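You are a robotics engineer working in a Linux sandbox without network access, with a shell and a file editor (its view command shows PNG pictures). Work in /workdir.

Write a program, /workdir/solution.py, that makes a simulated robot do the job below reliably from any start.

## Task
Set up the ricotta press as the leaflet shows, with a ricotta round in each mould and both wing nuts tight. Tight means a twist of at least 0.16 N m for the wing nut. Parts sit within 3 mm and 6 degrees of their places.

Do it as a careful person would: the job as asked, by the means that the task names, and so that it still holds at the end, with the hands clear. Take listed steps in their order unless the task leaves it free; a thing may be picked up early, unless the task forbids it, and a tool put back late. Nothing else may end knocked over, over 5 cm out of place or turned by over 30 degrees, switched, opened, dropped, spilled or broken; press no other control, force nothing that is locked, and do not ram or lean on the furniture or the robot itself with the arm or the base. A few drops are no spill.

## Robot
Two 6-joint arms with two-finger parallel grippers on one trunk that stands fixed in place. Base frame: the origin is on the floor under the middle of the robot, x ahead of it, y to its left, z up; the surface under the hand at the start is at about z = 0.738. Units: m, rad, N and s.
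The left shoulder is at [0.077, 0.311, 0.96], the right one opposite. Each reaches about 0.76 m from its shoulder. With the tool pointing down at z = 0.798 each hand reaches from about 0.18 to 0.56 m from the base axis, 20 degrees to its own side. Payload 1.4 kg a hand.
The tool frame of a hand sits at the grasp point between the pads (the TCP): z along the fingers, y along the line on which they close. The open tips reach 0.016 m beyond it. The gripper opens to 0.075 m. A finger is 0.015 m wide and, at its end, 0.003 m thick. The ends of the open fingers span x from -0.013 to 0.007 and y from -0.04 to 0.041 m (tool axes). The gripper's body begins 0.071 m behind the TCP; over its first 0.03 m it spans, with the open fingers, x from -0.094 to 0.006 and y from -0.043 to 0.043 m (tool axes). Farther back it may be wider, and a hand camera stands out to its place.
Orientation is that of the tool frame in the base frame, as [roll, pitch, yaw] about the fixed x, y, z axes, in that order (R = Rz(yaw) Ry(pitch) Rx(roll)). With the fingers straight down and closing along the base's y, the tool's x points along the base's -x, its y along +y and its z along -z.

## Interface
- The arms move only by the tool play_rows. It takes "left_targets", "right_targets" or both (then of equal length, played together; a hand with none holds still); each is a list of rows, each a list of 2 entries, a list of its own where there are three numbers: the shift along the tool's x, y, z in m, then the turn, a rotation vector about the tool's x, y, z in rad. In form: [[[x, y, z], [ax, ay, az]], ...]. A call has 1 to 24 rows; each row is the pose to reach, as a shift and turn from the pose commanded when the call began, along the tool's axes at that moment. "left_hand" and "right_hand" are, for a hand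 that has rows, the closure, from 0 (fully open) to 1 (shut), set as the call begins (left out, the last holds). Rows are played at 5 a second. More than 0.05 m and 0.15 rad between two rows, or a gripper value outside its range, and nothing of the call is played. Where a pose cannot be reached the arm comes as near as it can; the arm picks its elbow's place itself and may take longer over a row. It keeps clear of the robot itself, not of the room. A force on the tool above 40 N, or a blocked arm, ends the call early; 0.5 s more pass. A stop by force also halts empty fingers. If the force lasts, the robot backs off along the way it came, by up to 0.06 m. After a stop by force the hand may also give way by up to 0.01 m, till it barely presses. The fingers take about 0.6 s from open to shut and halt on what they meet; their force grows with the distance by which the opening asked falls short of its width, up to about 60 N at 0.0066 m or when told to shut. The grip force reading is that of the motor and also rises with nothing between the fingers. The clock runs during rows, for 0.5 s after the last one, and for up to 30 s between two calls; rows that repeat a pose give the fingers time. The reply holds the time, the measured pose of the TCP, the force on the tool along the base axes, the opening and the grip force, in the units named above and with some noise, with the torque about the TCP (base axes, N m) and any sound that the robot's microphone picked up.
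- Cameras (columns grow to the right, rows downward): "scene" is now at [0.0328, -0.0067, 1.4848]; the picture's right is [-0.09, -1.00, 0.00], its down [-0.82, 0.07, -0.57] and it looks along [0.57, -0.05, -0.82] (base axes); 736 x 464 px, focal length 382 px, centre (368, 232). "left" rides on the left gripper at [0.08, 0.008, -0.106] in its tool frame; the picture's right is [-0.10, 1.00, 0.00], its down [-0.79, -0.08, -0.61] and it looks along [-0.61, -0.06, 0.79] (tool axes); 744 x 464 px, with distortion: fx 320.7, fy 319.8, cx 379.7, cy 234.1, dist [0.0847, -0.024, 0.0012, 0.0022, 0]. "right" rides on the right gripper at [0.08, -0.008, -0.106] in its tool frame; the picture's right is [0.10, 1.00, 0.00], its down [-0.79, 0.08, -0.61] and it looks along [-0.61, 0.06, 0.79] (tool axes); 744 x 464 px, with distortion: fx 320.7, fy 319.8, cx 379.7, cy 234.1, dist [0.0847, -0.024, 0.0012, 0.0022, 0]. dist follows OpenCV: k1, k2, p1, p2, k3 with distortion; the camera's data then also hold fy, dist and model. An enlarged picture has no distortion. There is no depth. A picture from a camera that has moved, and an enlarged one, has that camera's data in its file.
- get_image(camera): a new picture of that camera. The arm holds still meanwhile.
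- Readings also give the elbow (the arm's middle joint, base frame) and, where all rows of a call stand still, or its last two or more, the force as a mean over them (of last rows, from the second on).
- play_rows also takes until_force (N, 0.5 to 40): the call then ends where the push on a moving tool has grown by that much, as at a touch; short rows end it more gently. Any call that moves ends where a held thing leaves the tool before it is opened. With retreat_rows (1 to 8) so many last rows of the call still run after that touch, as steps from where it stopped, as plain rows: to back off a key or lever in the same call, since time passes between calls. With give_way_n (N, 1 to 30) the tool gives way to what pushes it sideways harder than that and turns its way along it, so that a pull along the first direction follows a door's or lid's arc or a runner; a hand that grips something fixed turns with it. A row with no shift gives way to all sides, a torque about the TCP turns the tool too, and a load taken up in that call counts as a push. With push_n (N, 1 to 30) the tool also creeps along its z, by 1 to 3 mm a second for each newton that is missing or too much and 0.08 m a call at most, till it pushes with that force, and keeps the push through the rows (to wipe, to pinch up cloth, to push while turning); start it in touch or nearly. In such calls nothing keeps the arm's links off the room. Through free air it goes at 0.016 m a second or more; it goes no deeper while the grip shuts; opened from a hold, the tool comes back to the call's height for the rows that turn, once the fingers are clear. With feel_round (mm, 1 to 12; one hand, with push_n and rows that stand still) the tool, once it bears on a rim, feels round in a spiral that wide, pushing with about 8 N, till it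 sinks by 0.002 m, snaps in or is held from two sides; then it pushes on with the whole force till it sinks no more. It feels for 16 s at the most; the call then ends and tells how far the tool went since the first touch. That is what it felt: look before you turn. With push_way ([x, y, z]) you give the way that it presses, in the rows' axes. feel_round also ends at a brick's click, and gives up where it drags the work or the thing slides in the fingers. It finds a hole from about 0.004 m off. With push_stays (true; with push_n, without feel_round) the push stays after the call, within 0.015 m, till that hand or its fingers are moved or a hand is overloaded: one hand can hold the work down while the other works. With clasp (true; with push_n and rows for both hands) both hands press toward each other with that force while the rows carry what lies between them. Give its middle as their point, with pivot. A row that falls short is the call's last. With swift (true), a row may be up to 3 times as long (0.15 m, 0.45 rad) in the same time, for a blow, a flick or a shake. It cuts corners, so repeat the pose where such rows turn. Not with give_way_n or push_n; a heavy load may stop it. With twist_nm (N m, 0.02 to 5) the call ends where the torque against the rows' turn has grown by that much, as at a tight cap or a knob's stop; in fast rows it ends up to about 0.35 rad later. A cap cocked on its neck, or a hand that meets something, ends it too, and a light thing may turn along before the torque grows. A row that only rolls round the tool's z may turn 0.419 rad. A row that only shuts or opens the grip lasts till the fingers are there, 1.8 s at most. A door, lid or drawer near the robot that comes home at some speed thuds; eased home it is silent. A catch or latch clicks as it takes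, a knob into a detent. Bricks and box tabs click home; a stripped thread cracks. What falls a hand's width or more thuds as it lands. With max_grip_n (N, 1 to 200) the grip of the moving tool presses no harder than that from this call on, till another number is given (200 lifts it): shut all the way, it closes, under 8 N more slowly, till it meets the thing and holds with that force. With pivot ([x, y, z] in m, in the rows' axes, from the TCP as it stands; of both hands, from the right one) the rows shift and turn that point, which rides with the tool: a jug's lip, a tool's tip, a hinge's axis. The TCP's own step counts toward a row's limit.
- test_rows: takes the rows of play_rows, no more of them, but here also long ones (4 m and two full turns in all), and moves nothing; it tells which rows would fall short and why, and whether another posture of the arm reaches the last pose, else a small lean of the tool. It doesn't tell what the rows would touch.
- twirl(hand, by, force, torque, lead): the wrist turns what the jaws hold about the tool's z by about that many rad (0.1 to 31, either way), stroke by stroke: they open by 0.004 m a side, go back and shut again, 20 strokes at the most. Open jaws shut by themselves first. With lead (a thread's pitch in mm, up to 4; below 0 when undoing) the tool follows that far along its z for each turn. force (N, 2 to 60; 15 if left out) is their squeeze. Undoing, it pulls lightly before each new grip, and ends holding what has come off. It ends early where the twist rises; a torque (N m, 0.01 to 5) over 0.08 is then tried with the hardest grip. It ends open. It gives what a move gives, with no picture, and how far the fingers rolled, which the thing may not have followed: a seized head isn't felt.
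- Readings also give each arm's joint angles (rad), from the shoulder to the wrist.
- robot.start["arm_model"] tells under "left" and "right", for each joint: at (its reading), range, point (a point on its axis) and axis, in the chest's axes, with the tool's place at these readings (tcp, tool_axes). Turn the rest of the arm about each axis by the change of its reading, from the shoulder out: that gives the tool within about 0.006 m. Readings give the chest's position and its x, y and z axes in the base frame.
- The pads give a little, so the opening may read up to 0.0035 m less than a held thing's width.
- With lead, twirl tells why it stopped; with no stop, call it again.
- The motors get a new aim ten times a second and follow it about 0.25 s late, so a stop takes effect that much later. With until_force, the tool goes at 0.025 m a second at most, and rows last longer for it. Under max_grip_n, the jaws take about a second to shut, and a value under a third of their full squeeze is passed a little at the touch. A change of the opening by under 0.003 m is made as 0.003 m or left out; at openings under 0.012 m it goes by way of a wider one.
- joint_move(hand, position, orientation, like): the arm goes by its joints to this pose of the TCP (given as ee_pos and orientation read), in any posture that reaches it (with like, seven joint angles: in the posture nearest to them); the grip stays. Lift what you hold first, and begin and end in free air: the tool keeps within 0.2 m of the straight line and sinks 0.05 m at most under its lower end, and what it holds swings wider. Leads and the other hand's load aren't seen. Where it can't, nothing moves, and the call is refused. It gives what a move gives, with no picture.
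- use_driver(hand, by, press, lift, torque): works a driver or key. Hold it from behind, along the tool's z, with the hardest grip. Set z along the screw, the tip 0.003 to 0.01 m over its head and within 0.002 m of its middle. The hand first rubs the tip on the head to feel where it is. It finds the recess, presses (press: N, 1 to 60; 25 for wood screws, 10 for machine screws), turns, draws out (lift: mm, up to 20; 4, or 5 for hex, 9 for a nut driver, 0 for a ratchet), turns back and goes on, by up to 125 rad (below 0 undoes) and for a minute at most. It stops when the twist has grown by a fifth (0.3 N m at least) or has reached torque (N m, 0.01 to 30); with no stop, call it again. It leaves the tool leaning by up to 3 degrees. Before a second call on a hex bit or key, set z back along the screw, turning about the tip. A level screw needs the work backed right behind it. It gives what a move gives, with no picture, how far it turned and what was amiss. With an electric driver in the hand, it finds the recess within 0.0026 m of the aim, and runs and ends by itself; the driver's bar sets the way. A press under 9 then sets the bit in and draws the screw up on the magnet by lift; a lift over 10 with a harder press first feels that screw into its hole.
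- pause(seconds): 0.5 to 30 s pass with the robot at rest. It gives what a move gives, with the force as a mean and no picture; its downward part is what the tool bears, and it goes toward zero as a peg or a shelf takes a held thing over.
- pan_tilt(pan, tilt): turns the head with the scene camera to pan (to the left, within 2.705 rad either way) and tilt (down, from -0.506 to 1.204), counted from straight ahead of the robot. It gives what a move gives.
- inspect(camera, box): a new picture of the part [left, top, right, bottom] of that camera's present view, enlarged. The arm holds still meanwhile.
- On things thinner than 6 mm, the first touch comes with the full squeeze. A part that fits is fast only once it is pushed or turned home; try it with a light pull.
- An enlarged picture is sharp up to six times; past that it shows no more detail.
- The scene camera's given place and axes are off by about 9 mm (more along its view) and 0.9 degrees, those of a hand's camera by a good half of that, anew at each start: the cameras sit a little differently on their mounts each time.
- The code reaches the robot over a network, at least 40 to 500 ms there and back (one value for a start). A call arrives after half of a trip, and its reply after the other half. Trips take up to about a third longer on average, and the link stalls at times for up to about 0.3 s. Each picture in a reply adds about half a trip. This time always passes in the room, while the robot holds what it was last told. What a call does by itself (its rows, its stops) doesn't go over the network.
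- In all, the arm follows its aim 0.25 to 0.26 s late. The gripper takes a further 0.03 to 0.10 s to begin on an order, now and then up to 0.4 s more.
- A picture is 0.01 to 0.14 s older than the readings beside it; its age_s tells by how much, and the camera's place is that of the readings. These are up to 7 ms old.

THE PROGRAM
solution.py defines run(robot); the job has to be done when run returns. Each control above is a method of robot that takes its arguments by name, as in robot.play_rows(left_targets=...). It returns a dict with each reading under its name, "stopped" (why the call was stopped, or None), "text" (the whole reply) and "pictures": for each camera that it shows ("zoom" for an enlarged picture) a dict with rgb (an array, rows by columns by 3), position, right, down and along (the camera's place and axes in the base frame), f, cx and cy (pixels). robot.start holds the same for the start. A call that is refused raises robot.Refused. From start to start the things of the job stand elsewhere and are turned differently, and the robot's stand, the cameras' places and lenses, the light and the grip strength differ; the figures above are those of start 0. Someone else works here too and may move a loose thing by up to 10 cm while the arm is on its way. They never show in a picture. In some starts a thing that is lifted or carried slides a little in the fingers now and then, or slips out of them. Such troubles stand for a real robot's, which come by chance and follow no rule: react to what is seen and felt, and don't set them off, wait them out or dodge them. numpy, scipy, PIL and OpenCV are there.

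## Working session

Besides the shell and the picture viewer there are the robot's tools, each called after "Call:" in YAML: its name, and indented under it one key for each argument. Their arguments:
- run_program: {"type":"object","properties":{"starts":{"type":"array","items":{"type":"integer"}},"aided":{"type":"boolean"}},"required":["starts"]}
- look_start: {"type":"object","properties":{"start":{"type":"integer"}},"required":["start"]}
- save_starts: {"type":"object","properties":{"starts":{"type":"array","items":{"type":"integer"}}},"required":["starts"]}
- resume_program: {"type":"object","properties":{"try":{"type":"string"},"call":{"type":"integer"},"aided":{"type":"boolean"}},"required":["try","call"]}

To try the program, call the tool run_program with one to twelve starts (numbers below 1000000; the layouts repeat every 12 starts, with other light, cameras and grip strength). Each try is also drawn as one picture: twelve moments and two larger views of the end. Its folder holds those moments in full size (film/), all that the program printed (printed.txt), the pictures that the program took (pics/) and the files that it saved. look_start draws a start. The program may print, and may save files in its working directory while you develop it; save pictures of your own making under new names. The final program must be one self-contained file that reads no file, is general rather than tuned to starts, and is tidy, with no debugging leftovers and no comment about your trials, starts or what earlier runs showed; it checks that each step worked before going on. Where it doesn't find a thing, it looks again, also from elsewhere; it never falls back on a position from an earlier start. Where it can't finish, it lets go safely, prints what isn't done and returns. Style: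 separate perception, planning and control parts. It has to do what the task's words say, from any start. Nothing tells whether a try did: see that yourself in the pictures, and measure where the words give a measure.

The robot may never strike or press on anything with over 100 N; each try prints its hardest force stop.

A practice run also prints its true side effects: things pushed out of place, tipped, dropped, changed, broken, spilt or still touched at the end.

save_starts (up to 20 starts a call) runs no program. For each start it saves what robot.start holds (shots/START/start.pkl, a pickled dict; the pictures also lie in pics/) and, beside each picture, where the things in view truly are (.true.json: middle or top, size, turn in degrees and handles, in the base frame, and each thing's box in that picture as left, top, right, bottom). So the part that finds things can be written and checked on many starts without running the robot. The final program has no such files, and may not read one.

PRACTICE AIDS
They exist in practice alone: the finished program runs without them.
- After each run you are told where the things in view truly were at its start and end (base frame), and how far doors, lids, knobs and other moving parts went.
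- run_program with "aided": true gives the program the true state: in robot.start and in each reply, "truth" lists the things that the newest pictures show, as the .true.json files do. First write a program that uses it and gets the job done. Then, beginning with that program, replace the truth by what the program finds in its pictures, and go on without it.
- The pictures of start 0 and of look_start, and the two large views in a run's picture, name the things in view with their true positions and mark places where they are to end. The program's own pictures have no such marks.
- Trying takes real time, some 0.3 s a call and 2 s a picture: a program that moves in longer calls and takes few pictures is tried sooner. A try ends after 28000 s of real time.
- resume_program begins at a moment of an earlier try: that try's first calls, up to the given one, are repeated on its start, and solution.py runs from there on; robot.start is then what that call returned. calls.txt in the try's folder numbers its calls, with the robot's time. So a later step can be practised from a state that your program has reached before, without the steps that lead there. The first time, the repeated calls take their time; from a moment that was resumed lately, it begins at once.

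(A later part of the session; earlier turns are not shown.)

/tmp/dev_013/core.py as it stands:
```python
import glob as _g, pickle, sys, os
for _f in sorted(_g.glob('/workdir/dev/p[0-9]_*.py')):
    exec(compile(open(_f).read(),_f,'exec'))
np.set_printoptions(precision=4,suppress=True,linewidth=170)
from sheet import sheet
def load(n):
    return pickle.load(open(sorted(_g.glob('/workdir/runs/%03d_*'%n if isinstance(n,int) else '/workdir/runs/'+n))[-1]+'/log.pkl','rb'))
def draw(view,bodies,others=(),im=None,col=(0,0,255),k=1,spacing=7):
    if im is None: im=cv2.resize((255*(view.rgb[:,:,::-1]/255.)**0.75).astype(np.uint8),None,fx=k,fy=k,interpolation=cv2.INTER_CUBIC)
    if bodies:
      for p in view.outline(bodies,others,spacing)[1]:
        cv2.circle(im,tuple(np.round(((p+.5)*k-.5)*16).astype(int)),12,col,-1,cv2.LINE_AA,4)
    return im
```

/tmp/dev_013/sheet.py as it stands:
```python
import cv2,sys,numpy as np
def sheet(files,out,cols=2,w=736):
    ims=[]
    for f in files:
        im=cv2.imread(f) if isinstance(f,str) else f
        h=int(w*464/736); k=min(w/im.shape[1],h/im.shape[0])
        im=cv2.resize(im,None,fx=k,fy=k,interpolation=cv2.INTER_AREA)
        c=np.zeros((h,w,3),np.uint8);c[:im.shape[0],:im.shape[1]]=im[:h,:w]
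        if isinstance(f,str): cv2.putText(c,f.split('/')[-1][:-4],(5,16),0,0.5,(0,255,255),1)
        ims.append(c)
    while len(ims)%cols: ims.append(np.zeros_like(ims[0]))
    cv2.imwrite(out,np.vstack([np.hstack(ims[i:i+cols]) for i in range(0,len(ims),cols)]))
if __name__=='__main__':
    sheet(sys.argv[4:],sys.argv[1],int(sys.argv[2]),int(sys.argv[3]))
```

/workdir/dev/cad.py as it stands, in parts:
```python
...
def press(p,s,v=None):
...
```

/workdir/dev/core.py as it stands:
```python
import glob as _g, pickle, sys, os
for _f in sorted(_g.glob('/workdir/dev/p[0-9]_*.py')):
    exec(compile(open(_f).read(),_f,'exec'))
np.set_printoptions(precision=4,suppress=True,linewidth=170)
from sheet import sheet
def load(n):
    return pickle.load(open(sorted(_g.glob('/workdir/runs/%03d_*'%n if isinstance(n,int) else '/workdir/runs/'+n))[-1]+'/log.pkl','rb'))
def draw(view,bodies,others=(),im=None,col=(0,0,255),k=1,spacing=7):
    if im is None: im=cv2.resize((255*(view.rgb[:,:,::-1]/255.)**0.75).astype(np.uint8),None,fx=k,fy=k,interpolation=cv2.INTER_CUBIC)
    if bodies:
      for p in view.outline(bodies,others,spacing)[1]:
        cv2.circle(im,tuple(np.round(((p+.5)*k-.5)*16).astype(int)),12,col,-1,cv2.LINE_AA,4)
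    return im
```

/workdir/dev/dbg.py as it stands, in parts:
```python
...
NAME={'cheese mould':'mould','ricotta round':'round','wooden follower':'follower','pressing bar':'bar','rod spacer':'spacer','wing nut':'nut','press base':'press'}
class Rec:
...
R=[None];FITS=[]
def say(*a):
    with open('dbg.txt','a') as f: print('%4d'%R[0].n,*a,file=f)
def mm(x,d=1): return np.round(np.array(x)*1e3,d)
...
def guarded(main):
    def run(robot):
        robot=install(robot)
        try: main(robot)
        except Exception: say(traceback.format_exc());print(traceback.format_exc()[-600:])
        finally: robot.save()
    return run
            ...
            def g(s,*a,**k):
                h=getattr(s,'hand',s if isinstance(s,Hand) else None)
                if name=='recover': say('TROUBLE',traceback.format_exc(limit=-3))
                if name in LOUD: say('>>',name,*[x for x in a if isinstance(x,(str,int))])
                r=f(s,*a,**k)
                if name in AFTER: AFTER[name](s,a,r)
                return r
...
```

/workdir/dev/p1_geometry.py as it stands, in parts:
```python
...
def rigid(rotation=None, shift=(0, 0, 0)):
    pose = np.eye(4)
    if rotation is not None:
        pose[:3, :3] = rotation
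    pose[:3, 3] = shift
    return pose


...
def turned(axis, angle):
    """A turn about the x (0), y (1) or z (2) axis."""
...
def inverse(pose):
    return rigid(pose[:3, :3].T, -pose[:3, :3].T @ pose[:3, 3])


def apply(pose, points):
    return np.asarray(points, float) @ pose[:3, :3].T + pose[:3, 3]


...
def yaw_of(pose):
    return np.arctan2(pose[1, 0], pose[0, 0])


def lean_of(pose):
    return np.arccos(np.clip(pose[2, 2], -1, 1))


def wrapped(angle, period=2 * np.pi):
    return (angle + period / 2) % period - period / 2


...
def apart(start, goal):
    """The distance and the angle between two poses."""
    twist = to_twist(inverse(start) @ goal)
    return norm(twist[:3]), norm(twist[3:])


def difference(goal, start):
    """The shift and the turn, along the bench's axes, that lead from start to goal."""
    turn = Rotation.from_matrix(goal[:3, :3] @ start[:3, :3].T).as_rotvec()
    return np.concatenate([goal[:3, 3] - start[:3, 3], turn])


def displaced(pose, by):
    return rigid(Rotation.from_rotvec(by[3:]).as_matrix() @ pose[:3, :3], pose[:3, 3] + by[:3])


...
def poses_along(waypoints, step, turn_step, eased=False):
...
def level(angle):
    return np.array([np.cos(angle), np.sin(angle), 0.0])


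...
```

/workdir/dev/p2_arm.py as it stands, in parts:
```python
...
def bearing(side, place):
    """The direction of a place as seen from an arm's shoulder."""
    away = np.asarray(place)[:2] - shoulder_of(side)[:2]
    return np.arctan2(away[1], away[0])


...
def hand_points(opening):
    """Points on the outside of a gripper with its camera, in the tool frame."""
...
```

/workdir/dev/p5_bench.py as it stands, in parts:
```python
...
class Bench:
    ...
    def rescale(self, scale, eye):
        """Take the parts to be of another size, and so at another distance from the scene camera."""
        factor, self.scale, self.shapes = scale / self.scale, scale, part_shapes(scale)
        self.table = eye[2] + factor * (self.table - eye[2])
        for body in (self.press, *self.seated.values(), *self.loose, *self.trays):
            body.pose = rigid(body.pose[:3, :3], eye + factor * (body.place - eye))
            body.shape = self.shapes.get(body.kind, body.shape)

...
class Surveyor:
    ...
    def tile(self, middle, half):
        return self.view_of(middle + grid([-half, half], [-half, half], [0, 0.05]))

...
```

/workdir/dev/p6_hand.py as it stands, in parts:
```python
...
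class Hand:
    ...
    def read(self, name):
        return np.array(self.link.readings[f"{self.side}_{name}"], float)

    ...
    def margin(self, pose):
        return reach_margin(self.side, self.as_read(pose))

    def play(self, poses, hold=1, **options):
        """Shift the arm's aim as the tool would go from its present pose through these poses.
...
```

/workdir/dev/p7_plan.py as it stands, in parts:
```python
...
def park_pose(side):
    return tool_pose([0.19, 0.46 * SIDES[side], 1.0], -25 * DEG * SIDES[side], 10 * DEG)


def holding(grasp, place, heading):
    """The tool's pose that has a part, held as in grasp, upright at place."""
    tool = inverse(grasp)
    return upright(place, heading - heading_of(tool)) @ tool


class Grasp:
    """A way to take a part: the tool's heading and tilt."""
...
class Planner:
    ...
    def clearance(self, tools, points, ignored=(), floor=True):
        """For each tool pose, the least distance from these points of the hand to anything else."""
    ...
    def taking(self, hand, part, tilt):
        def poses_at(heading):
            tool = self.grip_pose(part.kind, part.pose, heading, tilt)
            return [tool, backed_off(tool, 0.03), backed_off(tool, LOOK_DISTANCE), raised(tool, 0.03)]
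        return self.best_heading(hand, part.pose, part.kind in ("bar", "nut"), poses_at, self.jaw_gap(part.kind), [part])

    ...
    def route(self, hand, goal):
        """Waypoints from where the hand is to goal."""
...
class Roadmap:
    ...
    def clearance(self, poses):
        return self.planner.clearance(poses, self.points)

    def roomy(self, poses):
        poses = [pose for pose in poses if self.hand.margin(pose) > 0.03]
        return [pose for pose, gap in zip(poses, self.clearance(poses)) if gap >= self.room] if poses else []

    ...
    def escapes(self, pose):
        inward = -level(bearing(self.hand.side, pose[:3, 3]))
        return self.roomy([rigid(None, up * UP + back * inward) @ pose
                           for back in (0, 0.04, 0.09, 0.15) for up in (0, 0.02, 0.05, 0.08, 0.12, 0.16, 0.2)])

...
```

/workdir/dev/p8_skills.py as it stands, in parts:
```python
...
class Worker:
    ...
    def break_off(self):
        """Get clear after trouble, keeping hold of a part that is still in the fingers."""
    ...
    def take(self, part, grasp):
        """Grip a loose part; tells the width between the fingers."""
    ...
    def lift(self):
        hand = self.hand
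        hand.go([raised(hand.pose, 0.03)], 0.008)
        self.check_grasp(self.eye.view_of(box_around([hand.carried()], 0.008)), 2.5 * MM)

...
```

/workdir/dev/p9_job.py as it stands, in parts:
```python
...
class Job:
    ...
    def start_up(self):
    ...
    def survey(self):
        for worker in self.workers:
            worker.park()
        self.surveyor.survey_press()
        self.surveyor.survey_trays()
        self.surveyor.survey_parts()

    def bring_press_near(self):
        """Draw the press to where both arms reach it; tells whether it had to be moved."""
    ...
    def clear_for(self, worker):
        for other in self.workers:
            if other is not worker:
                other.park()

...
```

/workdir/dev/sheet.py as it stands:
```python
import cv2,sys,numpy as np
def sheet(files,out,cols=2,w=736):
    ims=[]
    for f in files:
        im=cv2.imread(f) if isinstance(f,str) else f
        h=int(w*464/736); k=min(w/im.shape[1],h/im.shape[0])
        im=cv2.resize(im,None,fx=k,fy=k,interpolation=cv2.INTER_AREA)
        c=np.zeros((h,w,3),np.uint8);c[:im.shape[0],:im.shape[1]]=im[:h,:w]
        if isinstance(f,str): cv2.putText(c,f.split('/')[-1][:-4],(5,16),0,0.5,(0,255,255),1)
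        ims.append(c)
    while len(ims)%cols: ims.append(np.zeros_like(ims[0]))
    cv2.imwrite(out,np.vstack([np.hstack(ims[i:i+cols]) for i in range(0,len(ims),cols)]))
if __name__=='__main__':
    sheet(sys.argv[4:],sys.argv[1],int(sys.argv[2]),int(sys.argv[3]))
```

```bash
cd /workdir/runs; for s in 108 109 110 111 112 113 114 115 116 117 118 119; do echo -n "$s: "; grep -E ">> install|sink|seated|core.Trouble" 017_start$s/dbg.txt | awk '/install/{printf "| %s:", substr($4,1,3)} /sink/{for(i=1;i<=NF;i++) if($i=="z/s") printf " %d", $(i+1)} /Trouble/{printf " T"}'; echo; done
```

```text
108: | mou: 27| mou: 26| rou: 62| rou: 59| fol: 84 73| fol: 85 74| bar: 174 136 126| spa: 182 134| spa: 135| nut: 168| nut: 170
109: | mou: 27| mou: 27| rou: 60| rou: 61| fol: 74| fol: 72| bar: 124| spa: 139| spa: 136| nut: 168| nut: 170
110: | mou: 36 34 34 34 34 34 26| mou: 26| rou: T| rou: 83 76 73 63| rou: 63| fol: 74| fol: 73| bar: 140 140 140 123| spa: 137| spa: 138| nut: 168| nut: 168
111: | mou: 27| mou: 33 27| rou: 62| rou: 61| fol: 93 87 79 74| fol: 73| bar: 127 T| bar: T| bar: T| bar: T
112: | mou: 26| mou: 32 26| rou: T| rou: 64| rou: T| rou: T| rou: T
113: | mou: T| mou: 27| mou: 28| rou: 64| rou: 64| fol: 88 81 76| fol: 73| bar: 121| spa: 138| spa: 135| nut: 167| nut: 173 173 173 166
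114: | mou: 35 27| mou: 40 34 30 26| rou: 87 83 83 74 71 71 78 76 75 77 75 73 T| rou: 91 61| rou: 62| fol: 73| fol: 82 73| bar: 140 140 140 140 140 140 125| spa: 177 137| spa: 135| nut: 170| nut: 170
115: | mou: 27| mou: 33 26| rou: 60| rou: 59| fol: 73| fol: T| fol: 82 72| bar: 123| spa: 136 T| spa: 152 153 152 153 152 152 153 152 152 153 153 152 T| spa: 152 152 151 152 151 151 152 151 151 152 151 151 T
116: | mou: T| mou: 33 27| mou: 39 29| rou: 61| rou: 63| fol: 73| fol: 73| bar: 129 T| bar: T| bar: T
117: | mou: 40 36 29| mou: 33 27| rou: 84 62| rou: 82 61| fol: 85 74| fol: 74| bar: 173 173 153 174 143 142 155 154 155 155 155 155 T T T
118: | mou: 27| mou: 28| rou: 90 64| rou: 63| fol: 86 74| fol: 74| bar: 178 173 138 174 173 139 174 175 175 174 174 174 T| bar: 174 172 139 175 174 175 138 138 138 175 141 140 T| bar: 178 172 139 122| spa: 137| spa: 137| nut: 168| nut: 175 168
119:  T T T
```

```bash
cd /workdir/dev; cat > /tmp/bias.py <<'E'
import sys;sys.path.insert(0,'/workdir/dev')
from dbg import *
import glob
rows={}
for d in sorted(glob.glob('/workdir/runs/%s_*'%sys.argv[1])):
    log=pickle.load(open(d+'/log.pkl','rb'));F=pickle.load(open(d+'/fits.pkl','rb'))
    for i,f in enumerate(F):
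        if f['who']=='locate' and F[i-1]['who']=='weigh_up_grasp' and F[i-1]['n']==f['n']:
            a,b=F[i-2],F[i-1];w=b if b['fit'].merit>a['fit'].score+.04 else a
            part=w['bodies'][0];kind=part.kind;P=w['fit'].motion@part.pose
            T=log[f['n']][2].get('truth',[]);pr=[t for t in T if t['name']=='press base']
            if not pr: continue
            pr=pr[0];s=pr['size'][0]/.24
            c=apply(P,[0,0,HEIGHT[kind]/2*MM*s if kind!='nut' else .011*s]);Q=f['fit'].motion@f['bodies'][0].pose
            ts=[t for t in T if NAME.get(t['name'])==kind]
            if not ts: continue
            t=max(ts,key=lambda t:t['centre'][2])
            yaw=pr['yaw']*DEG;po=np.array([*pr['centre'][:2],pr['foot_top_z'][0]])+level(yaw+np.pi/2)*.0068*s
            dy=wrapped(yaw-yaw_of(Q),np.pi)
            est=(turned(2,yaw_of(Q)+dy)[:3,:3]@apply(inverse(Q),c));tr=np.array(t['centre'])-po
            ray=c-f['pose'][:3,3];h=np.arctan2(ray[1],ray[0])
            e=turned(2,-h)[:3,:3]@(est-tr)
            rows.setdefault(kind,[]).append(e*1e3)
            if len(sys.argv)>2: print(d[-3:],f['n'],kind,mm(e),round(lean_of(inverse(Q)@P)/DEG,1),t['tilt'])
for k,v in rows.items(): print(k,len(v),np.median(v,0).round(1),np.std(v,0).round(1))
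print(t)
E
python3 /tmp/bias.py 017; python3 /tmp/bias.py 017 v | grep -E "^(110|114|118)" | head -60
```

```text
mould 25 [-0.   0.2  1.5] [1.2 0.7 0.6]
round 26 [-0.1  0.2  0.4] [0.8 0.7 1. ]
follower 21 [-0.3  0.4  0.6] [1.  0.5 0.9]
bar 25 [-0.3  1.5  0.6] [1.4 1.4 1.4]
spacer 21 [ 0.8 -0.6 -1.2] [1.1 0.7 1.6]
nut 13 [ 0.2 -0.5  0.4] [1.  0.9 1.6]
{'name': 'wing nut', 'centre': [0.357, -0.098, 0.932], 'size': [0.043, 0.018, 0.022], 'yaw': -146.0, 'tilt': 0, 'foot_top_z': [0.921, 0.943]}
110 108 mould [-0.3 -0.5  0.7] 0.8 1
110 125 mould [-0.5 -0.8  1. ] 0.3 0
110 145 mould [-0.5 -0.9  0.8] 0.3 0
110 182 mould [-0.  -1.   1.1] 0.2 1
110 233 round [-0.4  0.   0.3] 0.1 1
110 253 round [-0.2 -1.   0.4] 1.3 2
110 295 round [ 0.7  0.1 -0.8] 0.4 1
110 336 follower [ 0.2 -0.6  0.6] 0.3 0
110 374 follower [0.1 0.4 0.3] 0.1 0
110 415 bar [-0.1  0.1 -0.6] 1.0 1
110 440 bar [-0.3  0.5 -0.1] 0.9 1
110 484 spacer [-1.  -1.1  0.4] 0.2 1
110 528 spacer [-0.2  0.3 -0.7] 0.4 1
110 570 nut [ 0.2 -1.1 -0.4] 0.6 1
110 608 nut [ 0.9 -0.1 -1. ] 1.0 1
114 128 mould [2.7 1.  2.1] 1.5 3
114 166 mould [0.3 0.5 1. ] 0.7 0
114 182 mould [0.2 0.3 1.6] 0.7 1
114 222 round [-0.5  0.1  0.7] 0.5 1
114 242 round [-0.9  0.   0.3] 13.0 12
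114 264 round [-1.1  1.4  0.6] 2.4 2
114 288 round [-1.   1.5  0.1] 0.5 1
114 324 round [ 0.6  0.7 -0.8] 0.5 0
114 369 round [0.3 1.1 1. ] 0.2 1
114 411 follower [1.5 0.8 1.4] 0.4 0
114 453 follower [-1.   0.5  0.8] 0.4 0
114 495 bar [0.6 0.6 1.1] 0.6 0
114 517 bar [0.1 0.7 1.6] 0.0 1
114 544 bar [-0.1  0.4  1.5] 0.7 1
114 592 spacer [0.8 0.1 1.8] 0.5 1
114 638 spacer [-1.5  0.6  0.4] 0.2 1
114 683 nut [0.8 0.5 1.9] 1.0 1
114 718 nut [-1.2  0.1  2.1] 1.6 0
118 80 mould [-0.3  0.3  1.9] 0.8 1
118 119 mould [0.1 1.4 0.9] 1.0 3
118 158 round [0.8 0.1 0.4] 1.4 1
118 200 round [-0.9 -0.6  0.1] 0.5 1
118 238 follower [1.  0.5 0.5] 0.6 1
118 280 follower [-0.6 -0.4  0.5] 0.1 0
118 322 bar [-2.7  2.1  0.2] 0.4 1
118 345 bar [-2.6  2.6  0.2] 1.2 0
118 368 bar [-3.   2.1  0.3] 1.4 0
118 385 bar [-3.   3.3  0.8] 0.7 1
118 415 bar [-2.5  3.4  0.4] 0.6 1
118 439 bar [-2.7  3.2  0.6] 1.0 0
118 457 bar [-2.4  2.1 -1.1] 0.4 1
118 483 bar [-2.3  2.8  0.6] 0.4 1
118 519 bar [-2.5  2.8 -0.7] 1.0 0
118 543 bar [-0.7  2.2 -1. ] 0.5 1
118 591 spacer [-0.4  0.4  0.4] 0.4 1
118 636 spacer [ 0.6 -0.   0.6] 0.8 1
118 678 nut [-0.3  1.   0.4] 0.8 1
118 715 nut [-1.6 -0.5  1. ] 0.9 0
```

```bash
cd /workdir/runs; python3 ../dev/sheet.py /tmp/s.png 2 744 017_start118/fit/0322.jpg 017_start118/fit/0415.jpg 017_start117/fit/0333.jpg 017_start111/fit/0351.jpg
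```

```text
(no output)
```

View /tmp/s.png

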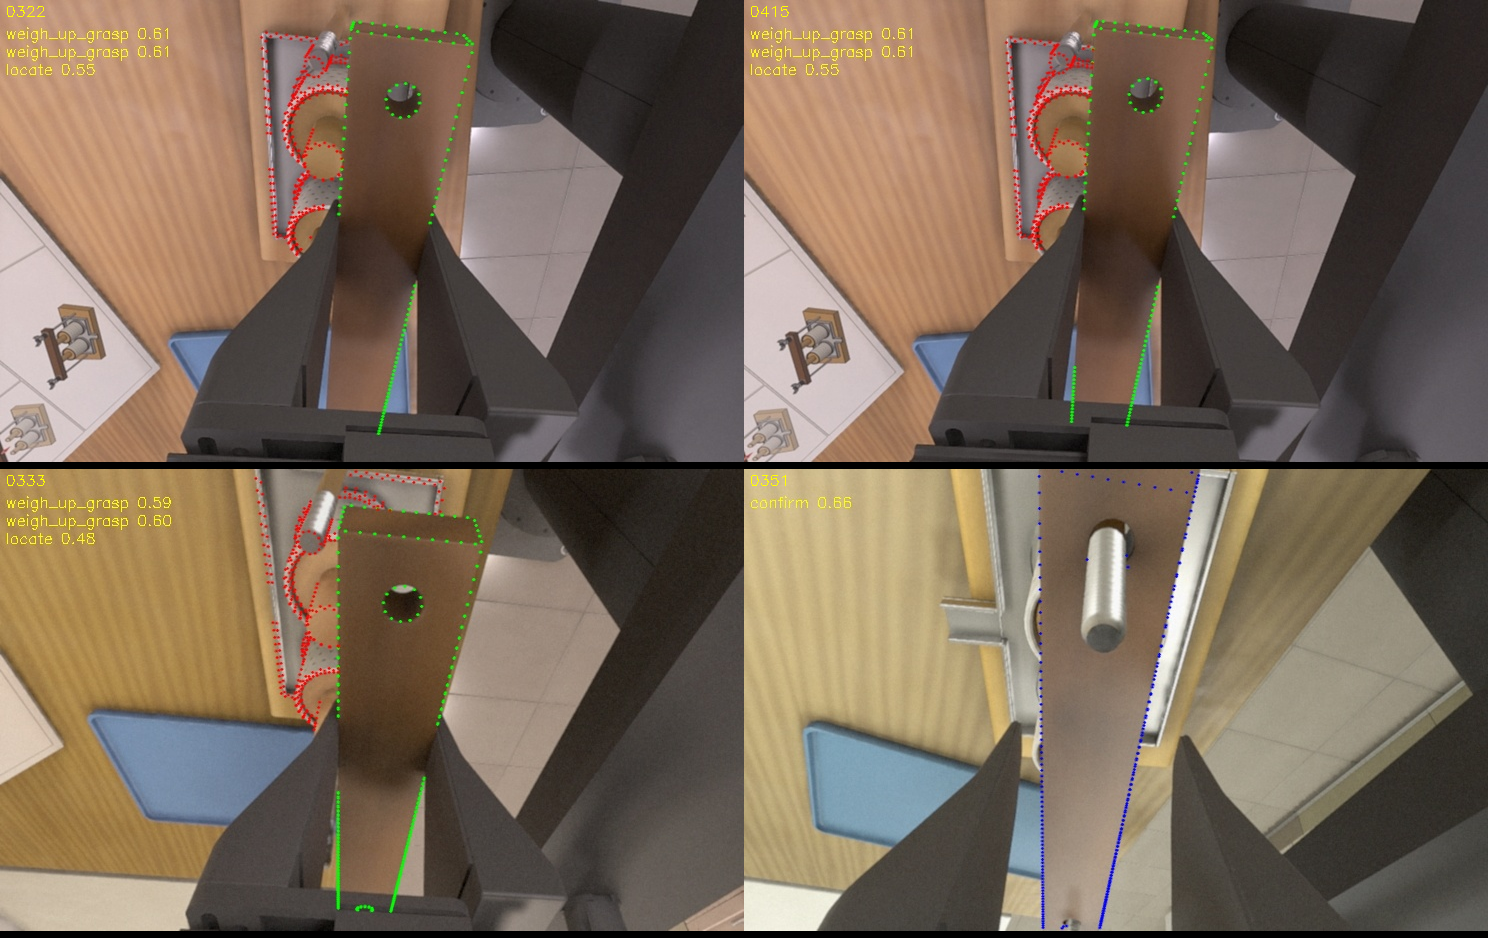

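```bash
cd /workdir/runs; grep -B8 -m1 "spacer does not sit" 017_start115/dbg.txt | head -0; awk '/>> install spacer/{c++} c==1' 017_start115/dbg.txt | tail -32 | grep -vE "^ +(File|raise|~|\^|return|self|worker)" | cut -c1-160 | head -14; for s in 116 119; do echo == $s; grep -B16 -m1 "core.Trouble" 017_start$s/dbg.txt | grep -vE "^ +(raise|~|\^|return|self|worker)"| cut -c1-190; done; echo; grep -E "swing|screw" 017_start110/dbg.txt | tail -14 | cut -c1-120
```

```text
 415    fit pinpoint       spacer   1 sc 0.72 n 115 cost  2.8 [-0.5  0.   0.7] [-0.  -0.3 -0. ]
 418    close_in [0.2 0.2 1.4] strain [-2.3  1.  -5. ]
 420    took spacer width 20.9 expected 21.2 true [np.float64(21.0)] grasp [   2.1    0.    22.6  -13.9 -169.5    1.4]
 422    fit weigh_up_grasp spacer   1 sc 0.71 n 226 cost  0.1 [ 0.2 -0.1  0.2] [-0.1 -1.2 -0. ]
 422    fit weigh_up_grasp spacer   1 sc 0.71 n 226 cost  0.0 [ 0.2 -0.1  0.2] [-0.1 -1.2 -0. ]
 422 >> put -1
 425    settle [-0.2  1.3 -1. ] [0.3 0.  0. ]
 426    fit locate         press    10 sc 0.63 n 738 cost  0.7 [ 2.6 -6.3  0.5] [-0.5  0.6 -0.5]
 427    settle [ 0.4 -0.6 -0.7] [-0.   0.1  0. ]
 428    fit weigh_up_grasp spacer   1 sc 0.82 n 152 cost  0.0 [0.  0.1 0. ] [-0.1 -0.1  0. ]
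 428    fit weigh_up_grasp spacer   1 sc 0.82 n 152 cost  0.0 [0.  0.1 0. ] [-0.1 -0.1  0. ]
 428    fit locate         press    10 sc 0.63 n 631 cost  0.1 [-0.3  0.8 -0.6] [ 0.1  0.2 -0.1]
 429    settle [-0.3  0.6  0.6] [-0.  -0.1 -0. ]
 445    sink foot-mouth [ -0.5   0.2 -40.9] z/s 136.1 strain [-1.7 -2.4 -9.1] F [1.  0.  4.5]
== 116
  68    fit locate         mould    4 sc 0.56 n 644 cost  0.1 [-0.4  0.7  0.7] [0.2 0.2 0.2]
  68    fit pinpoint       mould    1 sc 0.63 n 341 cost  2.6 [ 0.4 -0.1 -0. ] [-0.1 -0.4  0. ]
  71    close_in [-3.7  0.2 -2.7] strain [-2.4  0.5 -4.1]
  73    took mould width 61.4 expected 61.3 true [np.float64(61.0)] grasp [  34.3    0.    38.    -6.7 -134.     2.9]
  75    fit weigh_up_grasp mould    1 sc 0.48 n 401 cost  0.2 [-0.4 -0.5 -0.6] [-0.3  0.4  0.1]
  75    fit weigh_up_grasp mould    1 sc 0.48 n 401 cost  0.1 [-0.4 -0.5 -0.6] [-0.3  0.4  0.1]
  75 >> put 1
  75 TROUBLE Traceback (most recent call last):
  File "/workdir/dev/p8_skills.py", line 118, in put
  File "/workdir/dev/p8_skills.py", line 21, in travel
    hand.go(self.planner.route(hand, goal), 0.025 if hand.held else 0.032)
  File "/workdir/dev/p7_plan.py", line 172, in route
core.Trouble: the left hand finds no free way
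== 119
  63 >> haul 1
  66    settle [-0.6  1.5 -2.8] [-0.1  0.1  0. ]
  67    fit locate         press    3 sc 0.60 n 233 cost  2.0 [-6.1 14.5 -3.4] [1.2 0.8 0.3]
  68    settle [-0.9 -1.2 -1. ] [-0.1  0.1  0.1]
  71    close_in [1.9 1.2 5.2] strain [ 1.8  1.1 -1.3]
  83    hauled right [ 383. -175.] -> [364. -63.] 86
  86    press [373. -71. 741.] 89 scale 1.078 [('press', [0.367, -0.077, 0.833], -90.0, 0)]
  86 TROUBLE Traceback (most recent call last):
  File "/workdir/dev/p9_job.py", line 26, in survey
  File "/workdir/dev/p8_skills.py", line 27, in park
  File "/workdir/dev/p7_plan.py", line 172, in route
core.Trouble: the right hand finds no free way

 902      swing -185 True strain [0. 0. 0.] -0.0 Mz -0.13 op 17.7
 905      swing 15 False strain [2.4 1.9 5.1] 0.1 Mz -0.05 op 74.6
 910      swing -4 False strain [-0.7  1.4 -0.5] -1.5 Mz 0.13 op 18.0
 911      swing -4 False strain [-1.3  1.5 -0.6] -1.1 Mz 0.11 op 17.9
 912      swing -4 False strain [-2.   1.7 -0.7] -0.8 Mz 0.05 op 17.7
 913      swing -4 False strain [-1.9  1.6 -0.6] -1.2 Mz 0.11 op 17.7
 914      swing -4 False strain [-2.2  1.8 -0.6] -1.6 Mz 0.18 op 17.7
 915      swing -4 False strain [-2.4  1.9 -0.6] -2.0 Mz 0.17 op 17.7
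 916      swing -4 False strain [-2.4  2.1 -0.6] -1.9 Mz 0.23 op 17.7
 917      swing -4 False strain [-2.6  2.2 -0.5] -2.4 Mz 0.19 op 17.7
 918      swing -4 False strain [-2.6  2.4 -0.5] -2.5 Mz 0.29 op 17.7
 919      swing -4 False strain [-2.9  2.5 -0.5] -2.5 Mz 0.29 op 17.7
 920      swing -4 False strain [-2.8  2.5 -0.5] -4.3 Mz 0.56 op 17.9
 923    screwed 1 0.51
```

```bash
cd /workdir/runs; sed -n '/^ 445 >> release/,/TROUBLE/p' 017_start115/dbg.txt | cut -c1-150; python3 ../dev/sheet.py /tmp/s.png 2 600 017_start115/fit/0449.jpg 017_start115/fit/0450.jpg; for s in 108 109 110 113 114 118; do echo -n "$s "; grep -E "swing|screwed" 017_start$s/dbg.txt | awk '/screwed/{printf " => %s\n    ",$4} /swing -4 /{n=NF; printf " %s/%s", $(n-2),$(n-4)} /True/{printf " [stop %s]",$(NF-2)}'; echo; done
cat > /tmp/t.py <<'E'
import sys;sys.path.insert(0,'/workdir/dev')
from dbg import *
j=pickle.load(open('/workdir/runs/017_start119/'+[f for f in os.listdir('/workdir/runs/017_start119') if 'near' in f][0],'rb'))
for w in j.workers:
    h=w.hand;g=park_pose(h.side);print(h.side,mm(h.place),mm(g[:3,3]),apart(h.pose,g),h.margin(h.pose),h.margin(g),mm(h.offset),h.doubt,j.planner.clearance([h.pose,g],hand_points(h.opening)))
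E
python3 /tmp/t.py
```

```text
 445 >> release -1
 449    fit locate         press    11 sc 0.47 n 721 cost  1.7 [-1.1  1.   3.3] [ 0.4  0.1 -1.6]
 450    fit confirm        spacer   1 sc 0.75 n 137 cost  5.5 [ 2.5  2.1 -6.4] [ 4.4 -0.8 -0. ]
 450 TROUBLE Traceback (most recent call last):
108  [stop -0.13] 0.14/-1.7 0.16/-1.5 0.09/-1.1 0.08/-1.1 0.18/-1.5 0.18/-1.7 0.18/-1.8 0.24/-2.1 0.29/-2.6 0.28/-2.6 0.6/-3.6 => 0.55
     [stop -0.08] 0.13/-1.5 0.12/-1.4 0.06/-1.4 0.1/-1.9 0.21/-2.0 0.19/-2.1 0.24/-2.4 0.28/-2.3 0.3/-2.8 0.28/-2.7 0.67/-4.3 => 0.61
    
109  [stop -0.08] 0.11/-1.3 0.06/-1.0 0.06/-0.7 0.04/-1.1 0.16/-1.6 0.2/-1.7 0.2/-1.9 0.26/-2.3 0.29/-2.4 0.3/-2.7 0.6/-4.4 => 0.56
     [stop -0.12] 0.12/-1.4 0.12/-1.6 0.04/-1.0 0.05/-1.1 0.17/-1.7 0.15/-1.7 0.21/-2.2 0.22/-2.4 0.31/-2.6 0.31/-2.8 0.52/-3.9 => 0.46
    
110  [stop -0.16] 0.16/-1.4 0.1/-1.5 0.09/-0.9 0.1/-1.0 0.14/-1.4 0.21/-1.8 0.27/-1.9 0.25/-2.1 0.24/-2.1 0.26/-2.5 0.3/-2.7 0.71/-4.6 => 0.66
     [stop -0.13] 0.13/-1.5 0.11/-1.1 0.05/-0.8 0.11/-1.2 0.18/-1.6 0.17/-2.0 0.23/-1.9 0.19/-2.4 0.29/-2.5 0.29/-2.5 0.56/-4.3 => 0.51
    
113  [stop -0.11] 0.11/-1.3 0.12/-1.0 0.07/-1.4 0.11/-1.2 0.11/-1.6 0.21/-1.9 0.24/-2.0 0.28/-1.9 0.34/-2.2 => 0.29
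     [stop -0.07] 0.09/-1.2 0.11/-1.2 0.07/-1.1 0.1/-1.5 0.18/-1.4 0.17/-1.5 0.21/-1.9 0.23/-2.2 0.26/-2.2 0.28/-2.4 0.42/-3.1 => 0.38
    
114  [stop -0.1] 0.17/-1.6 0.17/-2.0 0.14/-1.6 0.06/-1.4 0.13/-1.6 0.2/-2.0 0.25/-2.1 0.24/-2.3 0.27/-3.0 0.33/-2.8 0.75/-5.0 => 0.69
     [stop -0.13] 0.19/-1.8 0.22/-2.0 0.12/-1.6 0.11/-1.3 0.16/-1.4 0.16/-2.1 0.26/-2.2 0.31/-2.3 0.3/-2.5 0.49/-3.4 => 0.44
    
118  [stop -0.08] 0.11/-1.6 0.08/-1.9 0.09/-1.3 0.03/-1.3 0.14/-1.8 0.18/-1.9 0.19/-2.2 0.22/-2.3 0.24/-2.5 0.31/-2.6 0.44/-3.3 => 0.39
     [stop -0.11] 0.11/-1.4 0.13/-1.6 0.07/-1.3 0.13/-1.6 0.15/-1.7 0.18/-1.8 0.15/-1.9 0.2/-2.1 0.22/-2.2 0.3/-2.6 0.31/-2.5 0.62/-3.9 => 0.57
    
left [191.3 460.4 999.4] [ 190.  460. 1000.] (0.0014866068747318882, 0.004043488040418033) 0.14409295191068483 0.1432269336629699 [0. 0. 0.] [0.018  0.0524] [0.2415 0.2422]
right [ 182.1 -453.2 1041.8] [ 190. -460. 1000.] (0.04312381975042772, 0.0971914922563128) 0.007462411139820713 0.14791164676462576 [ 6.9 -1.7  1.1] [0.008  0.0262] [0.283  0.2422]
```

View /tmp/s.png

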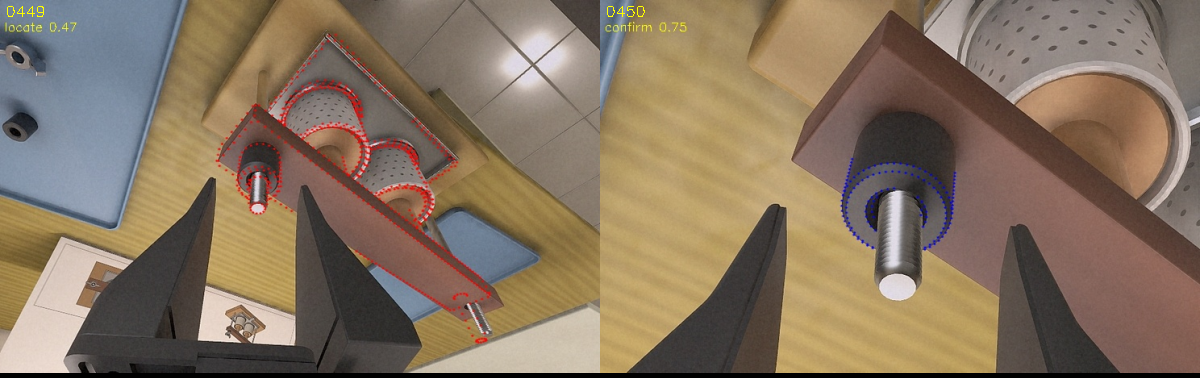

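```bash
cd /workdir
cat > solution.py <<'E'
import sys; sys.path.insert(0,'/workdir/dev')
from dbg import *
def run(robot): guarded(main)(robot)
def main(robot):
    job=Job(robot);job.start_up()
    if job.bring_press_near(): job.survey()
    b=job.bench;rng=np.random.default_rng(int(b.press.place[0]*1e6));data=[]
    def shots():
        out=[]
        for y in (0.36,0.,-0.36):
            v=job.surveyor.tile(np.array([0.49,y,b.table+TRAY_FLOOR]),0.24);out.append((v,R[0].truth))
        return out
    for kind in ('mould','round','spacer','nut','follower','mould','round','spacer','nut','follower','bar'):
        try:
            parts=[p for p in b.loose if p.kind==kind];part=parts[0];w=job.workers[int(part.place[1]<0)];h=w.hand
            worth,heading,tilt=max((job.planner.taking(h,part,t)[0]-.3*t,job.planner.taking(h,part,t)[1],t) for t in np.arange(0,46,5)*DEG)
            job.clear_for(w)
            try: width=w.take(part,Grasp(heading,tilt,1))
            finally:
                if part in b.loose: b.loose.remove(part)
            if b.scale_doubt>.01: job.rescale(width/(WIDTH[kind]*MM),h)
            w.lift()
            place=b.press.place+[0,SIDES[h.side]*.06,.21 if h.side=='right' else .12]
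            goal=holding(h.grasp,place+[-.0,0,0.09*(h.side=='left')],bearing(h.side,place))
            poses=poses_along([h.pose,*job.planner.route(h,goal)],.025,.14,eased=True)
            k=int(len(poses)*rng.uniform(.15,.55));h.play(poses[:k+1],hold=0)
            h.play([displaced(h.pose,difference(p,poses[k])) for p in poses[k+1:k+4]],**{h.side+'_hand':0.});h.held=None;h.gripping=False
            w.break_off()
        except Trouble as t:
            say('T',t);w.hand.held=None;w.break_off()
        if kind in('follower','bar'):
            for x in job.workers: x.break_off()
            s=shots();seen={}
            for v,T in s:
                for t in T:
                    if NAME.get(t['name'],'press')!='press' and t['tilt']>10: seen[tuple(np.round(t['centre'],2))]=t
            zooms=[(job.surveyor.tile(np.array(t['centre'])-[0,0,.025],.04),t) for t in seen.values()]
            data.append(dict(bench=pickle.dumps(b),tiles=s,zooms=zooms));pickle.dump(data,open('drops.pkl','wb'))
    say([(NAME[t['name']],t['centre'],t['tilt']) for t in {tuple(t['centre']):t for v,T in s for t in T}.values() if t['name'] in NAME])
E
python3 - <<'E'
import re
p='/workdir/dev/p7_plan.py';s=open(p).read()
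s=s.replace('''        return self.roomy([rigid(None, up * UP + back * inward) @ pose
                           for back in (0, 0.04, 0.09, 0.15) for up in (0, 0.02, 0.05, 0.08, 0.12, 0.16, 0.2)])''','''        return self.roomy([rigid(None, up * UP + back * inward) @ pose for back in (0, 0.02, 0.05, 0.09, 0.15)
                           for up in (0, 0.02, 0.05, 0.08, 0.12, 0.16, 0.2)], min(0.03, self.hand.margin(pose)))''')
s=s.replace('''    def roomy(self, poses):
        poses = [pose for pose in poses if self.hand.margin(pose) > 0.03]''','''    def roomy(self, poses, margin=0.03):
        poses = [pose for pose in poses if self.hand.margin(pose) >= margin - 1e-6]''')
open(p,'w').write(s)
E
```

```text
(no output)
```

Call:
run_program:
  starts: [120,121,122,123,124,127]
  aided: true

```text
start 120: the program ran to its end; ended at 599 s after 299 calls; force stops 0; side effects: none; picture: runs/018_start120/film.png
truly, at the start (base frame, m): press base middle [0.494, -0.077, 0.819], turned 61.0 degrees; cheese mould middle [0.64, 0.278, 0.77], turned -85.0 degrees; ricotta round middle [0.544, 0.269, 0.762], turned -85.0 degrees; wooden follower middle [0.448, 0.26, 0.765], turned -85.0 degrees; rod spacer middle [0.513, -0.392, 0.751], turned -99.0 degrees; cheese mould middle [0.648, 0.193, 0.77], turned -85.0 degrees; ricotta round middle [0.552, 0.184, 0.762], turned -85.0 degrees; wooden follower middle [0.455, 0.175, 0.765], turned -85.0 degrees; rod spacer middle [0.576, -0.402, 0.751], turned -99.0 degrees; pressing bar middle [0.489, -0.322, 0.75], turned -9.0 degrees; wing nut middle [0.445, -0.381, 0.752], turned -99.0 degrees; wing nut middle [0.381, -0.372, 0.752], turned -99.0 degrees; curd tray middle [0.548, 0.227, 0.744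], turned -85.0 degrees; press bar tray middle [0.483, -0.357, 0.744], turned -99.0 degrees
truly, at the end (base frame, m): press base middle [0.396, -0.018, 0.819], turned 87.0 degrees; cheese mould middle [0.635, 0.275, 0.769], turned -101.0 degrees; ricotta round middle [0.529, 0.287, 0.765], turned -104.0 degrees; wooden follower middle [0.427, 0.223, 0.765], turned -93.0 degrees; rod spacer middle [0.467, -0.38, 0.751], turned -97.0 degrees; cheese mould middle [0.56, 0.169, 0.77], turned -120.0 degrees; ricotta round middle [0.507, 0.172, 0.762], turned -94.0 degrees; wooden follower middle [0.451, 0.162, 0.765], turned -87.0 degrees; rod spacer middle [0.486, -0.385, 0.751], turned 172.0 degrees; pressing bar middle [0.508, -0.231, 0.745], turned 8.0 degrees; wing nut middle [0.45, -0.364, 0.752], turned -84.0 degrees; wing nut middle [0.422, -0.186, 0.748], turned -56.0 degrees; press bar tray middle [0.488, -0.356, 0.744], turned -99.0 degrees

start 121: the program ran to its end; ended at 490 s after 264 calls; force stops 0; side effects: rp follower on the floor; rp bar was dropped, not set down; rp curd was dropped, not set down; rp mould was dropped, not set down; picture: runs/018_start121/film.png
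truly, at the start (base frame, m): press base middle [0.501, 0.029, 0.833], turned -78.0 degrees; cheese mould middle [0.606, 0.34, 0.777], turned -90.0 degrees; ricotta round middle [0.507, 0.34, 0.768], turned -90.0 degrees; wooden follower middle [0.408, 0.34, 0.772], turned -90.0 degrees; rod spacer middle [0.499, -0.281, 0.755], turned -106.0 degrees; cheese mould middle [0.606, 0.247, 0.777], turned -90.0 degrees; ricotta round middle [0.507, 0.247, 0.768], turned -90.0 degrees; wooden follower middle [0.408, 0.247, 0.772], turned -90.0 degrees; rod spacer middle [0.563, -0.299, 0.755], turned -106.0 degrees; pressing bar middle [0.481, -0.21, 0.753], turned -16.0 degrees; wing nut middle [0.43, -0.261, 0.757], turned -106.0 degrees; wing nut middle [0.366, -0.242, 0.757], turned -106.0 degrees; curd tray middle [0.507, 0.293, 0.747], turned -90.0 degrees; press bar tray middle [0.472, -0.243, 0.747], turned -106.0 degrees
truly, at the end (base frame, m): press base middle [0.359, 0.032, 0.833], turned -88.0 degrees; cheese mould middle [0.55, 0.343, 0.777], turned -90.0 degrees; ricotta round middle [0.459, 0.228, 0.768], turned -122.0 degrees; wooden follower middle [0.336, 0.266, 0.776], turned -104.0 degrees; rod spacer middle [0.474, -0.288, 0.755], turned -95.0 degrees; cheese mould middle [0.493, 0.082, 0.772], turned 27.0 degrees; ricotta round middle [0.508, 0.248, 0.768], turned -100.0 degrees; wooden follower middle [0.838, -0.062, 0.027], turned 99.0 degrees; rod spacer middle [0.519, -0.296, 0.755], turned -65.0 degrees; pressing bar middle [0.459, -0.148, 0.755], turned -16.0 degrees; wing nut middle [0.4, -0.253, 0.757], turned -107.0 degrees; wing nut middle [0.341, -0.309, 0.75], turned -177.0 degrees; press bar tray middle [0.472, -0.243, 0.747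], turned -106.0 degrees; curd tray middle [0.507, 0.294, 0.747], turned -90.0 degrees

start 122: the program ran to its end; ended at 580 s after 301 calls; force stops 0; side effects: rp follower on the floor; picture: runs/018_start122/film.png
truly, at the start (base frame, m): press base middle [0.535, -0.015, 0.839], turned 149.0 degrees; cheese mould middle [0.667, 0.278, 0.782], turned -110.0 degrees; ricotta round middle [0.573, 0.313, 0.773], turned -110.0 degrees; wooden follower middle [0.479, 0.348, 0.776], turned -110.0 degrees; rod spacer middle [0.558, -0.307, 0.76], turned -86.0 degrees; cheese mould middle [0.637, 0.197, 0.782], turned -110.0 degrees; ricotta round middle [0.543, 0.232, 0.773], turned -110.0 degrees; wooden follower middle [0.449, 0.267, 0.776], turned -110.0 degrees; rod spacer middle [0.622, -0.302, 0.76], turned -86.0 degrees; pressing bar middle [0.518, -0.242, 0.758], turned 4.0 degrees; wing nut middle [0.488, -0.312, 0.761], turned -86.0 degrees; wing nut middle [0.424, -0.316, 0.761], turned -86.0 degrees; curd tray middle [0.558, 0.273, 0.752], turned -110.0 degrees; press bar tray middle [0.521, -0.278, 0.752], turned -86.0 degrees
truly, at the end (base frame, m): press base middle [0.403, -0.016, 0.839], turned 83.0 degrees; cheese mould middle [0.623, 0.256, 0.782], turned -113.0 degrees; ricotta round middle [0.539, 0.306, 0.773], turned -111.0 degrees; wooden follower middle [0.395, 0.316, 0.767], turned -105.0 degrees; rod spacer middle [0.439, -0.125, 0.782], turned -80.0 degrees; cheese mould middle [0.596, 0.201, 0.782], turned -115.0 degrees; ricotta round middle [0.428, 0.171, 0.772], turned 161.0 degrees; wooden follower middle [0.813, 0.002, 0.025], turned -11.0 degrees; rod spacer middle [0.549, -0.096, 0.757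], turned 7.0 degrees; pressing bar middle [0.384, -0.178, 0.754], turned -1.0 degrees; wing nut middle [0.482, -0.3, 0.761], turned -80.0 degrees; wing nut middle [0.439, -0.289, 0.761], turned -74.0 degrees

start 123: the program ran to its end; ended at 419 s after 231 calls; force stops 0; side effects: rp nut on the floor; rp mould was dropped, not set down; rp mould was dropped, not set down; rp bar was dropped, not set down; picture: runs/018_start123/film.png
truly, at the start (base frame, m): press base middle [0.453, 0.01, 0.836], turned 71.0 degrees; cheese mould middle [0.581, 0.341, 0.778], turned -103.0 degrees; ricotta round middle [0.491, 0.362, 0.77], turned -103.0 degrees; wooden follower middle [0.401, 0.382, 0.773], turned -103.0 degrees; rod spacer middle [0.474, -0.283, 0.757], turned -102.0 degrees; cheese mould middle [0.562, 0.254, 0.778], turned -103.0 degrees; ricotta round middle [0.471, 0.274, 0.77], turned -103.0 degrees; wooden follower middle [0.381, 0.295, 0.773], turned -103.0 degrees; rod spacer middle [0.542, -0.298, 0.757], turned -102.0 degrees; pressing bar middle [0.451, -0.214, 0.755], turned -12.0 degrees; wing nut middle [0.401, -0.267, 0.758], turned -102.0 degrees; wing nut middle [0.333, -0.252, 0.758], turned -102.0 degrees; curd tray middle [0.481, 0.318, 0.748], turned -103.0 degrees; press bar tray middle [0.444, -0.247, 0.748], turned -102.0 degrees
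truly, at the end (base frame, m): press base middle [0.407, 0.035, 0.836], turned 93.0 degrees; cheese mould middle [0.544, 0.32, 0.777], turned -61.0 degrees; ricotta round middle [0.435, 0.348, 0.77], turned -87.0 degrees; wooden follower middle [0.385, 0.408, 0.773], turned -84.0 degrees; rod spacer middle [0.461, -0.255, 0.757], turned -101.0 degrees; cheese mould middle [0.625, 0.094, 0.773], turned -106.0 degrees; ricotta round middle [0.48, 0.271, 0.77], turned -107.0 degrees; wooden follower middle [0.355, 0.192, 0.769], turned -134.0 degrees; rod spacer middle [0.464, -0.111, 0.753], turned 27.0 degrees; pressing bar middle [0.42, -0.174, 0.762], turned 23.0 degrees; wing nut middle [0.34, -0.116, 0.754], turned -136.0 degrees; press bar tray middle [0.444, -0.247, 0.748], turned -102.0 degrees; curd tray middle [0.481, 0.318, 0.748], turned -103.0 degrees

start 124: the program ran to its end; ended at 537 s after 296 calls; force stops 0; side effects: none; picture: runs/018_start124/film.png
truly, at the start (base frame, m): press base middle [0.509, 0.125, 0.836], turned -51.0 degrees; ricotta round middle [0.49, 0.475, 0.774], turned -99.0 degrees; wooden follower middle [0.4, 0.489, 0.777], turned -99.0 degrees; rod spacer middle [0.579, -0.171, 0.762], turned -84.0 degrees; cheese mould middle [0.564, 0.367, 0.783], turned -99.0 degrees; ricotta round middle [0.475, 0.382, 0.774], turned -99.0 degrees; wooden follower middle [0.385, 0.397, 0.777], turned -99.0 degrees; rod spacer middle [0.647, -0.164, 0.762], turned -84.0 degrees; pressing bar middle [0.536, -0.107, 0.76], turned 6.0 degrees; wing nut middle [0.505, -0.178, 0.763], turned -84.0 degrees; wing nut middle [0.437, -0.185, 0.763], turned -84.0 degrees; curd tray middle [0.482, 0.428, 0.754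], turned -99.0 degrees; press bar tray middle [0.539, -0.143, 0.754], turned -84.0 degrees
truly, at the end (base frame, m): press base middle [0.379, 0.075, 0.836], turned -90.0 degrees; cheese mould middle [0.542, 0.384, 0.783], turned -105.0 degrees; ricotta round middle [0.453, 0.442, 0.774], turned -101.0 degrees; wooden follower middle [0.375, 0.451, 0.778], turned -104.0 degrees; rod spacer middle [0.493, -0.15, 0.762], turned 103.0 degrees; cheese mould middle [0.341, 0.237, 0.778], turned 47.0 degrees; ricotta round middle [0.452, 0.362, 0.774], turned -104.0 degrees; wooden follower middle [0.378, 0.336, 0.772], turned -28.0 degrees; rod spacer middle [0.615, -0.165, 0.762], turned -84.0 degrees; pressing bar middle [0.515, -0.096, 0.765], turned 0.0 degrees; wing nut middle [0.498, -0.181, 0.763], turned -85.0 degrees; wing nut middle [0.408, -0.127, 0.77], turned -93.0 degrees; curd tray middle [0.482, 0.428, 0.754], turned -99.0 degrees

start 127: the program ran to its end; ended at 498 s after 263 calls; force stops 0; side effects: rp follower on the floor; rp bar was dropped, not set down; rp curd was dropped, not set down; rp curd was dropped, not set down; picture: runs/018_start127/film.png
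truly, at the start (base frame, m): press base middle [0.447, -0.099, 0.825], turned 166.0 degrees; cheese mould middle [0.572, 0.218, 0.768], turned -92.0 degrees; ricotta round middle [0.477, 0.221, 0.76], turned -92.0 degrees; wooden follower middle [0.383, 0.225, 0.763], turned -92.0 degrees; rod spacer middle [0.456, -0.381, 0.747], turned -90.0 degrees; cheese mould middle [0.569, 0.13, 0.768], turned -92.0 degrees; ricotta round middle [0.474, 0.134, 0.76], turned -92.0 degrees; wooden follower middle [0.38, 0.137, 0.763], turned -92.0 degrees; rod spacer middle [0.523, -0.381, 0.747], turned -90.0 degrees; pressing bar middle [0.42, -0.313, 0.745], turned 0.0 degrees; wing nut middle [0.384, -0.381, 0.748], turned -90.0 degrees; wing nut middle [0.317, -0.382, 0.748], turned -90.0 degrees; press bar tray middle [0.42, -0.35, 0.739], turned -90.0 degrees; curd tray middle [0.476, 0.177, 0.738], turned -92.0 degrees; leaflet middle [0.742, -0.137, 0.865], turned -94.0 degrees
truly, at the end (base frame, m): press base middle [0.325, -0.053, 0.825], turned -91.0 degrees; cheese mould middle [0.534, 0.215, 0.768], turned -111.0 degrees; ricotta round middle [0.359, 0.172, 0.762], turned 0.0 degrees; wooden follower middle [0.238, 0.139, 0.019], turned -44.0 degrees; rod spacer middle [0.447, -0.248, 0.743], turned -96.0 degrees; cheese mould middle [0.531, 0.121, 0.768], turned -87.0 degrees; ricotta round middle [0.411, 0.174, 0.76], turned -90.0 degrees; wooden follower middle [0.358, 0.117, 0.763], turned -59.0 degrees; rod spacer middle [0.48, -0.286, 0.747], turned -76.0 degrees; pressing bar middle [0.393, -0.23, 0.748], turned 15.0 degrees; wing nut middle [0.331, -0.284, 0.746], turned 14.0 degrees; wing nut middle [0.286, -0.204, 0.744], turned 13.0 degrees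; press bar tray middle [0.421, -0.35, 0.739], turned -90.0 degrees
```

```bash
cd /workdir; cat > /tmp/t.py <<'E'
import sys;sys.path.insert(0,'/workdir/dev')
from dbg import *
import glob
ims=[]
for d in sorted(glob.glob('runs/018_*')):
    D=pickle.load(open(d+'/drops.pkl','rb'))
    print(d,[l.strip()[:70] for l in open(d+'/dbg.txt') if ' T ' in l[:8] or 'STOP' in l])
    for v,t in D[-1]['zooms']:
        im=draw(v,[])[32:432,168:568].copy();cv2.putText(im,'%s %s %d'%(d[-3:],NAME[t['name']],t['tilt']),(5,25),0,.9,(0,255,255),2);ims.append(cv2.resize(im,(200,200),interpolation=cv2.INTER_AREA))
while len(ims)%7: ims.append(ims[0]*0)
cv2.imwrite('/tmp/s.png',np.vstack([np.hstack(ims[i:i+7]) for i in range(0,len(ims),7)]))
E
python3 /tmp/t.py
```

```text
runs/018_start120 ['112    STOP play_rows stopped in row 7 (left hand): the held thing lef', '112 T the left arm stopped in row 7 (left hand): the held thing left t']
runs/018_start121 ['161 T the mould and its neighbours are not where they were']
runs/018_start122 []
runs/018_start123 ['79 T the spacer is not where it was', '102 T the follower is not where it was']
runs/018_start124 []
runs/018_start127 ['139 T the follower is not where it was']
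```

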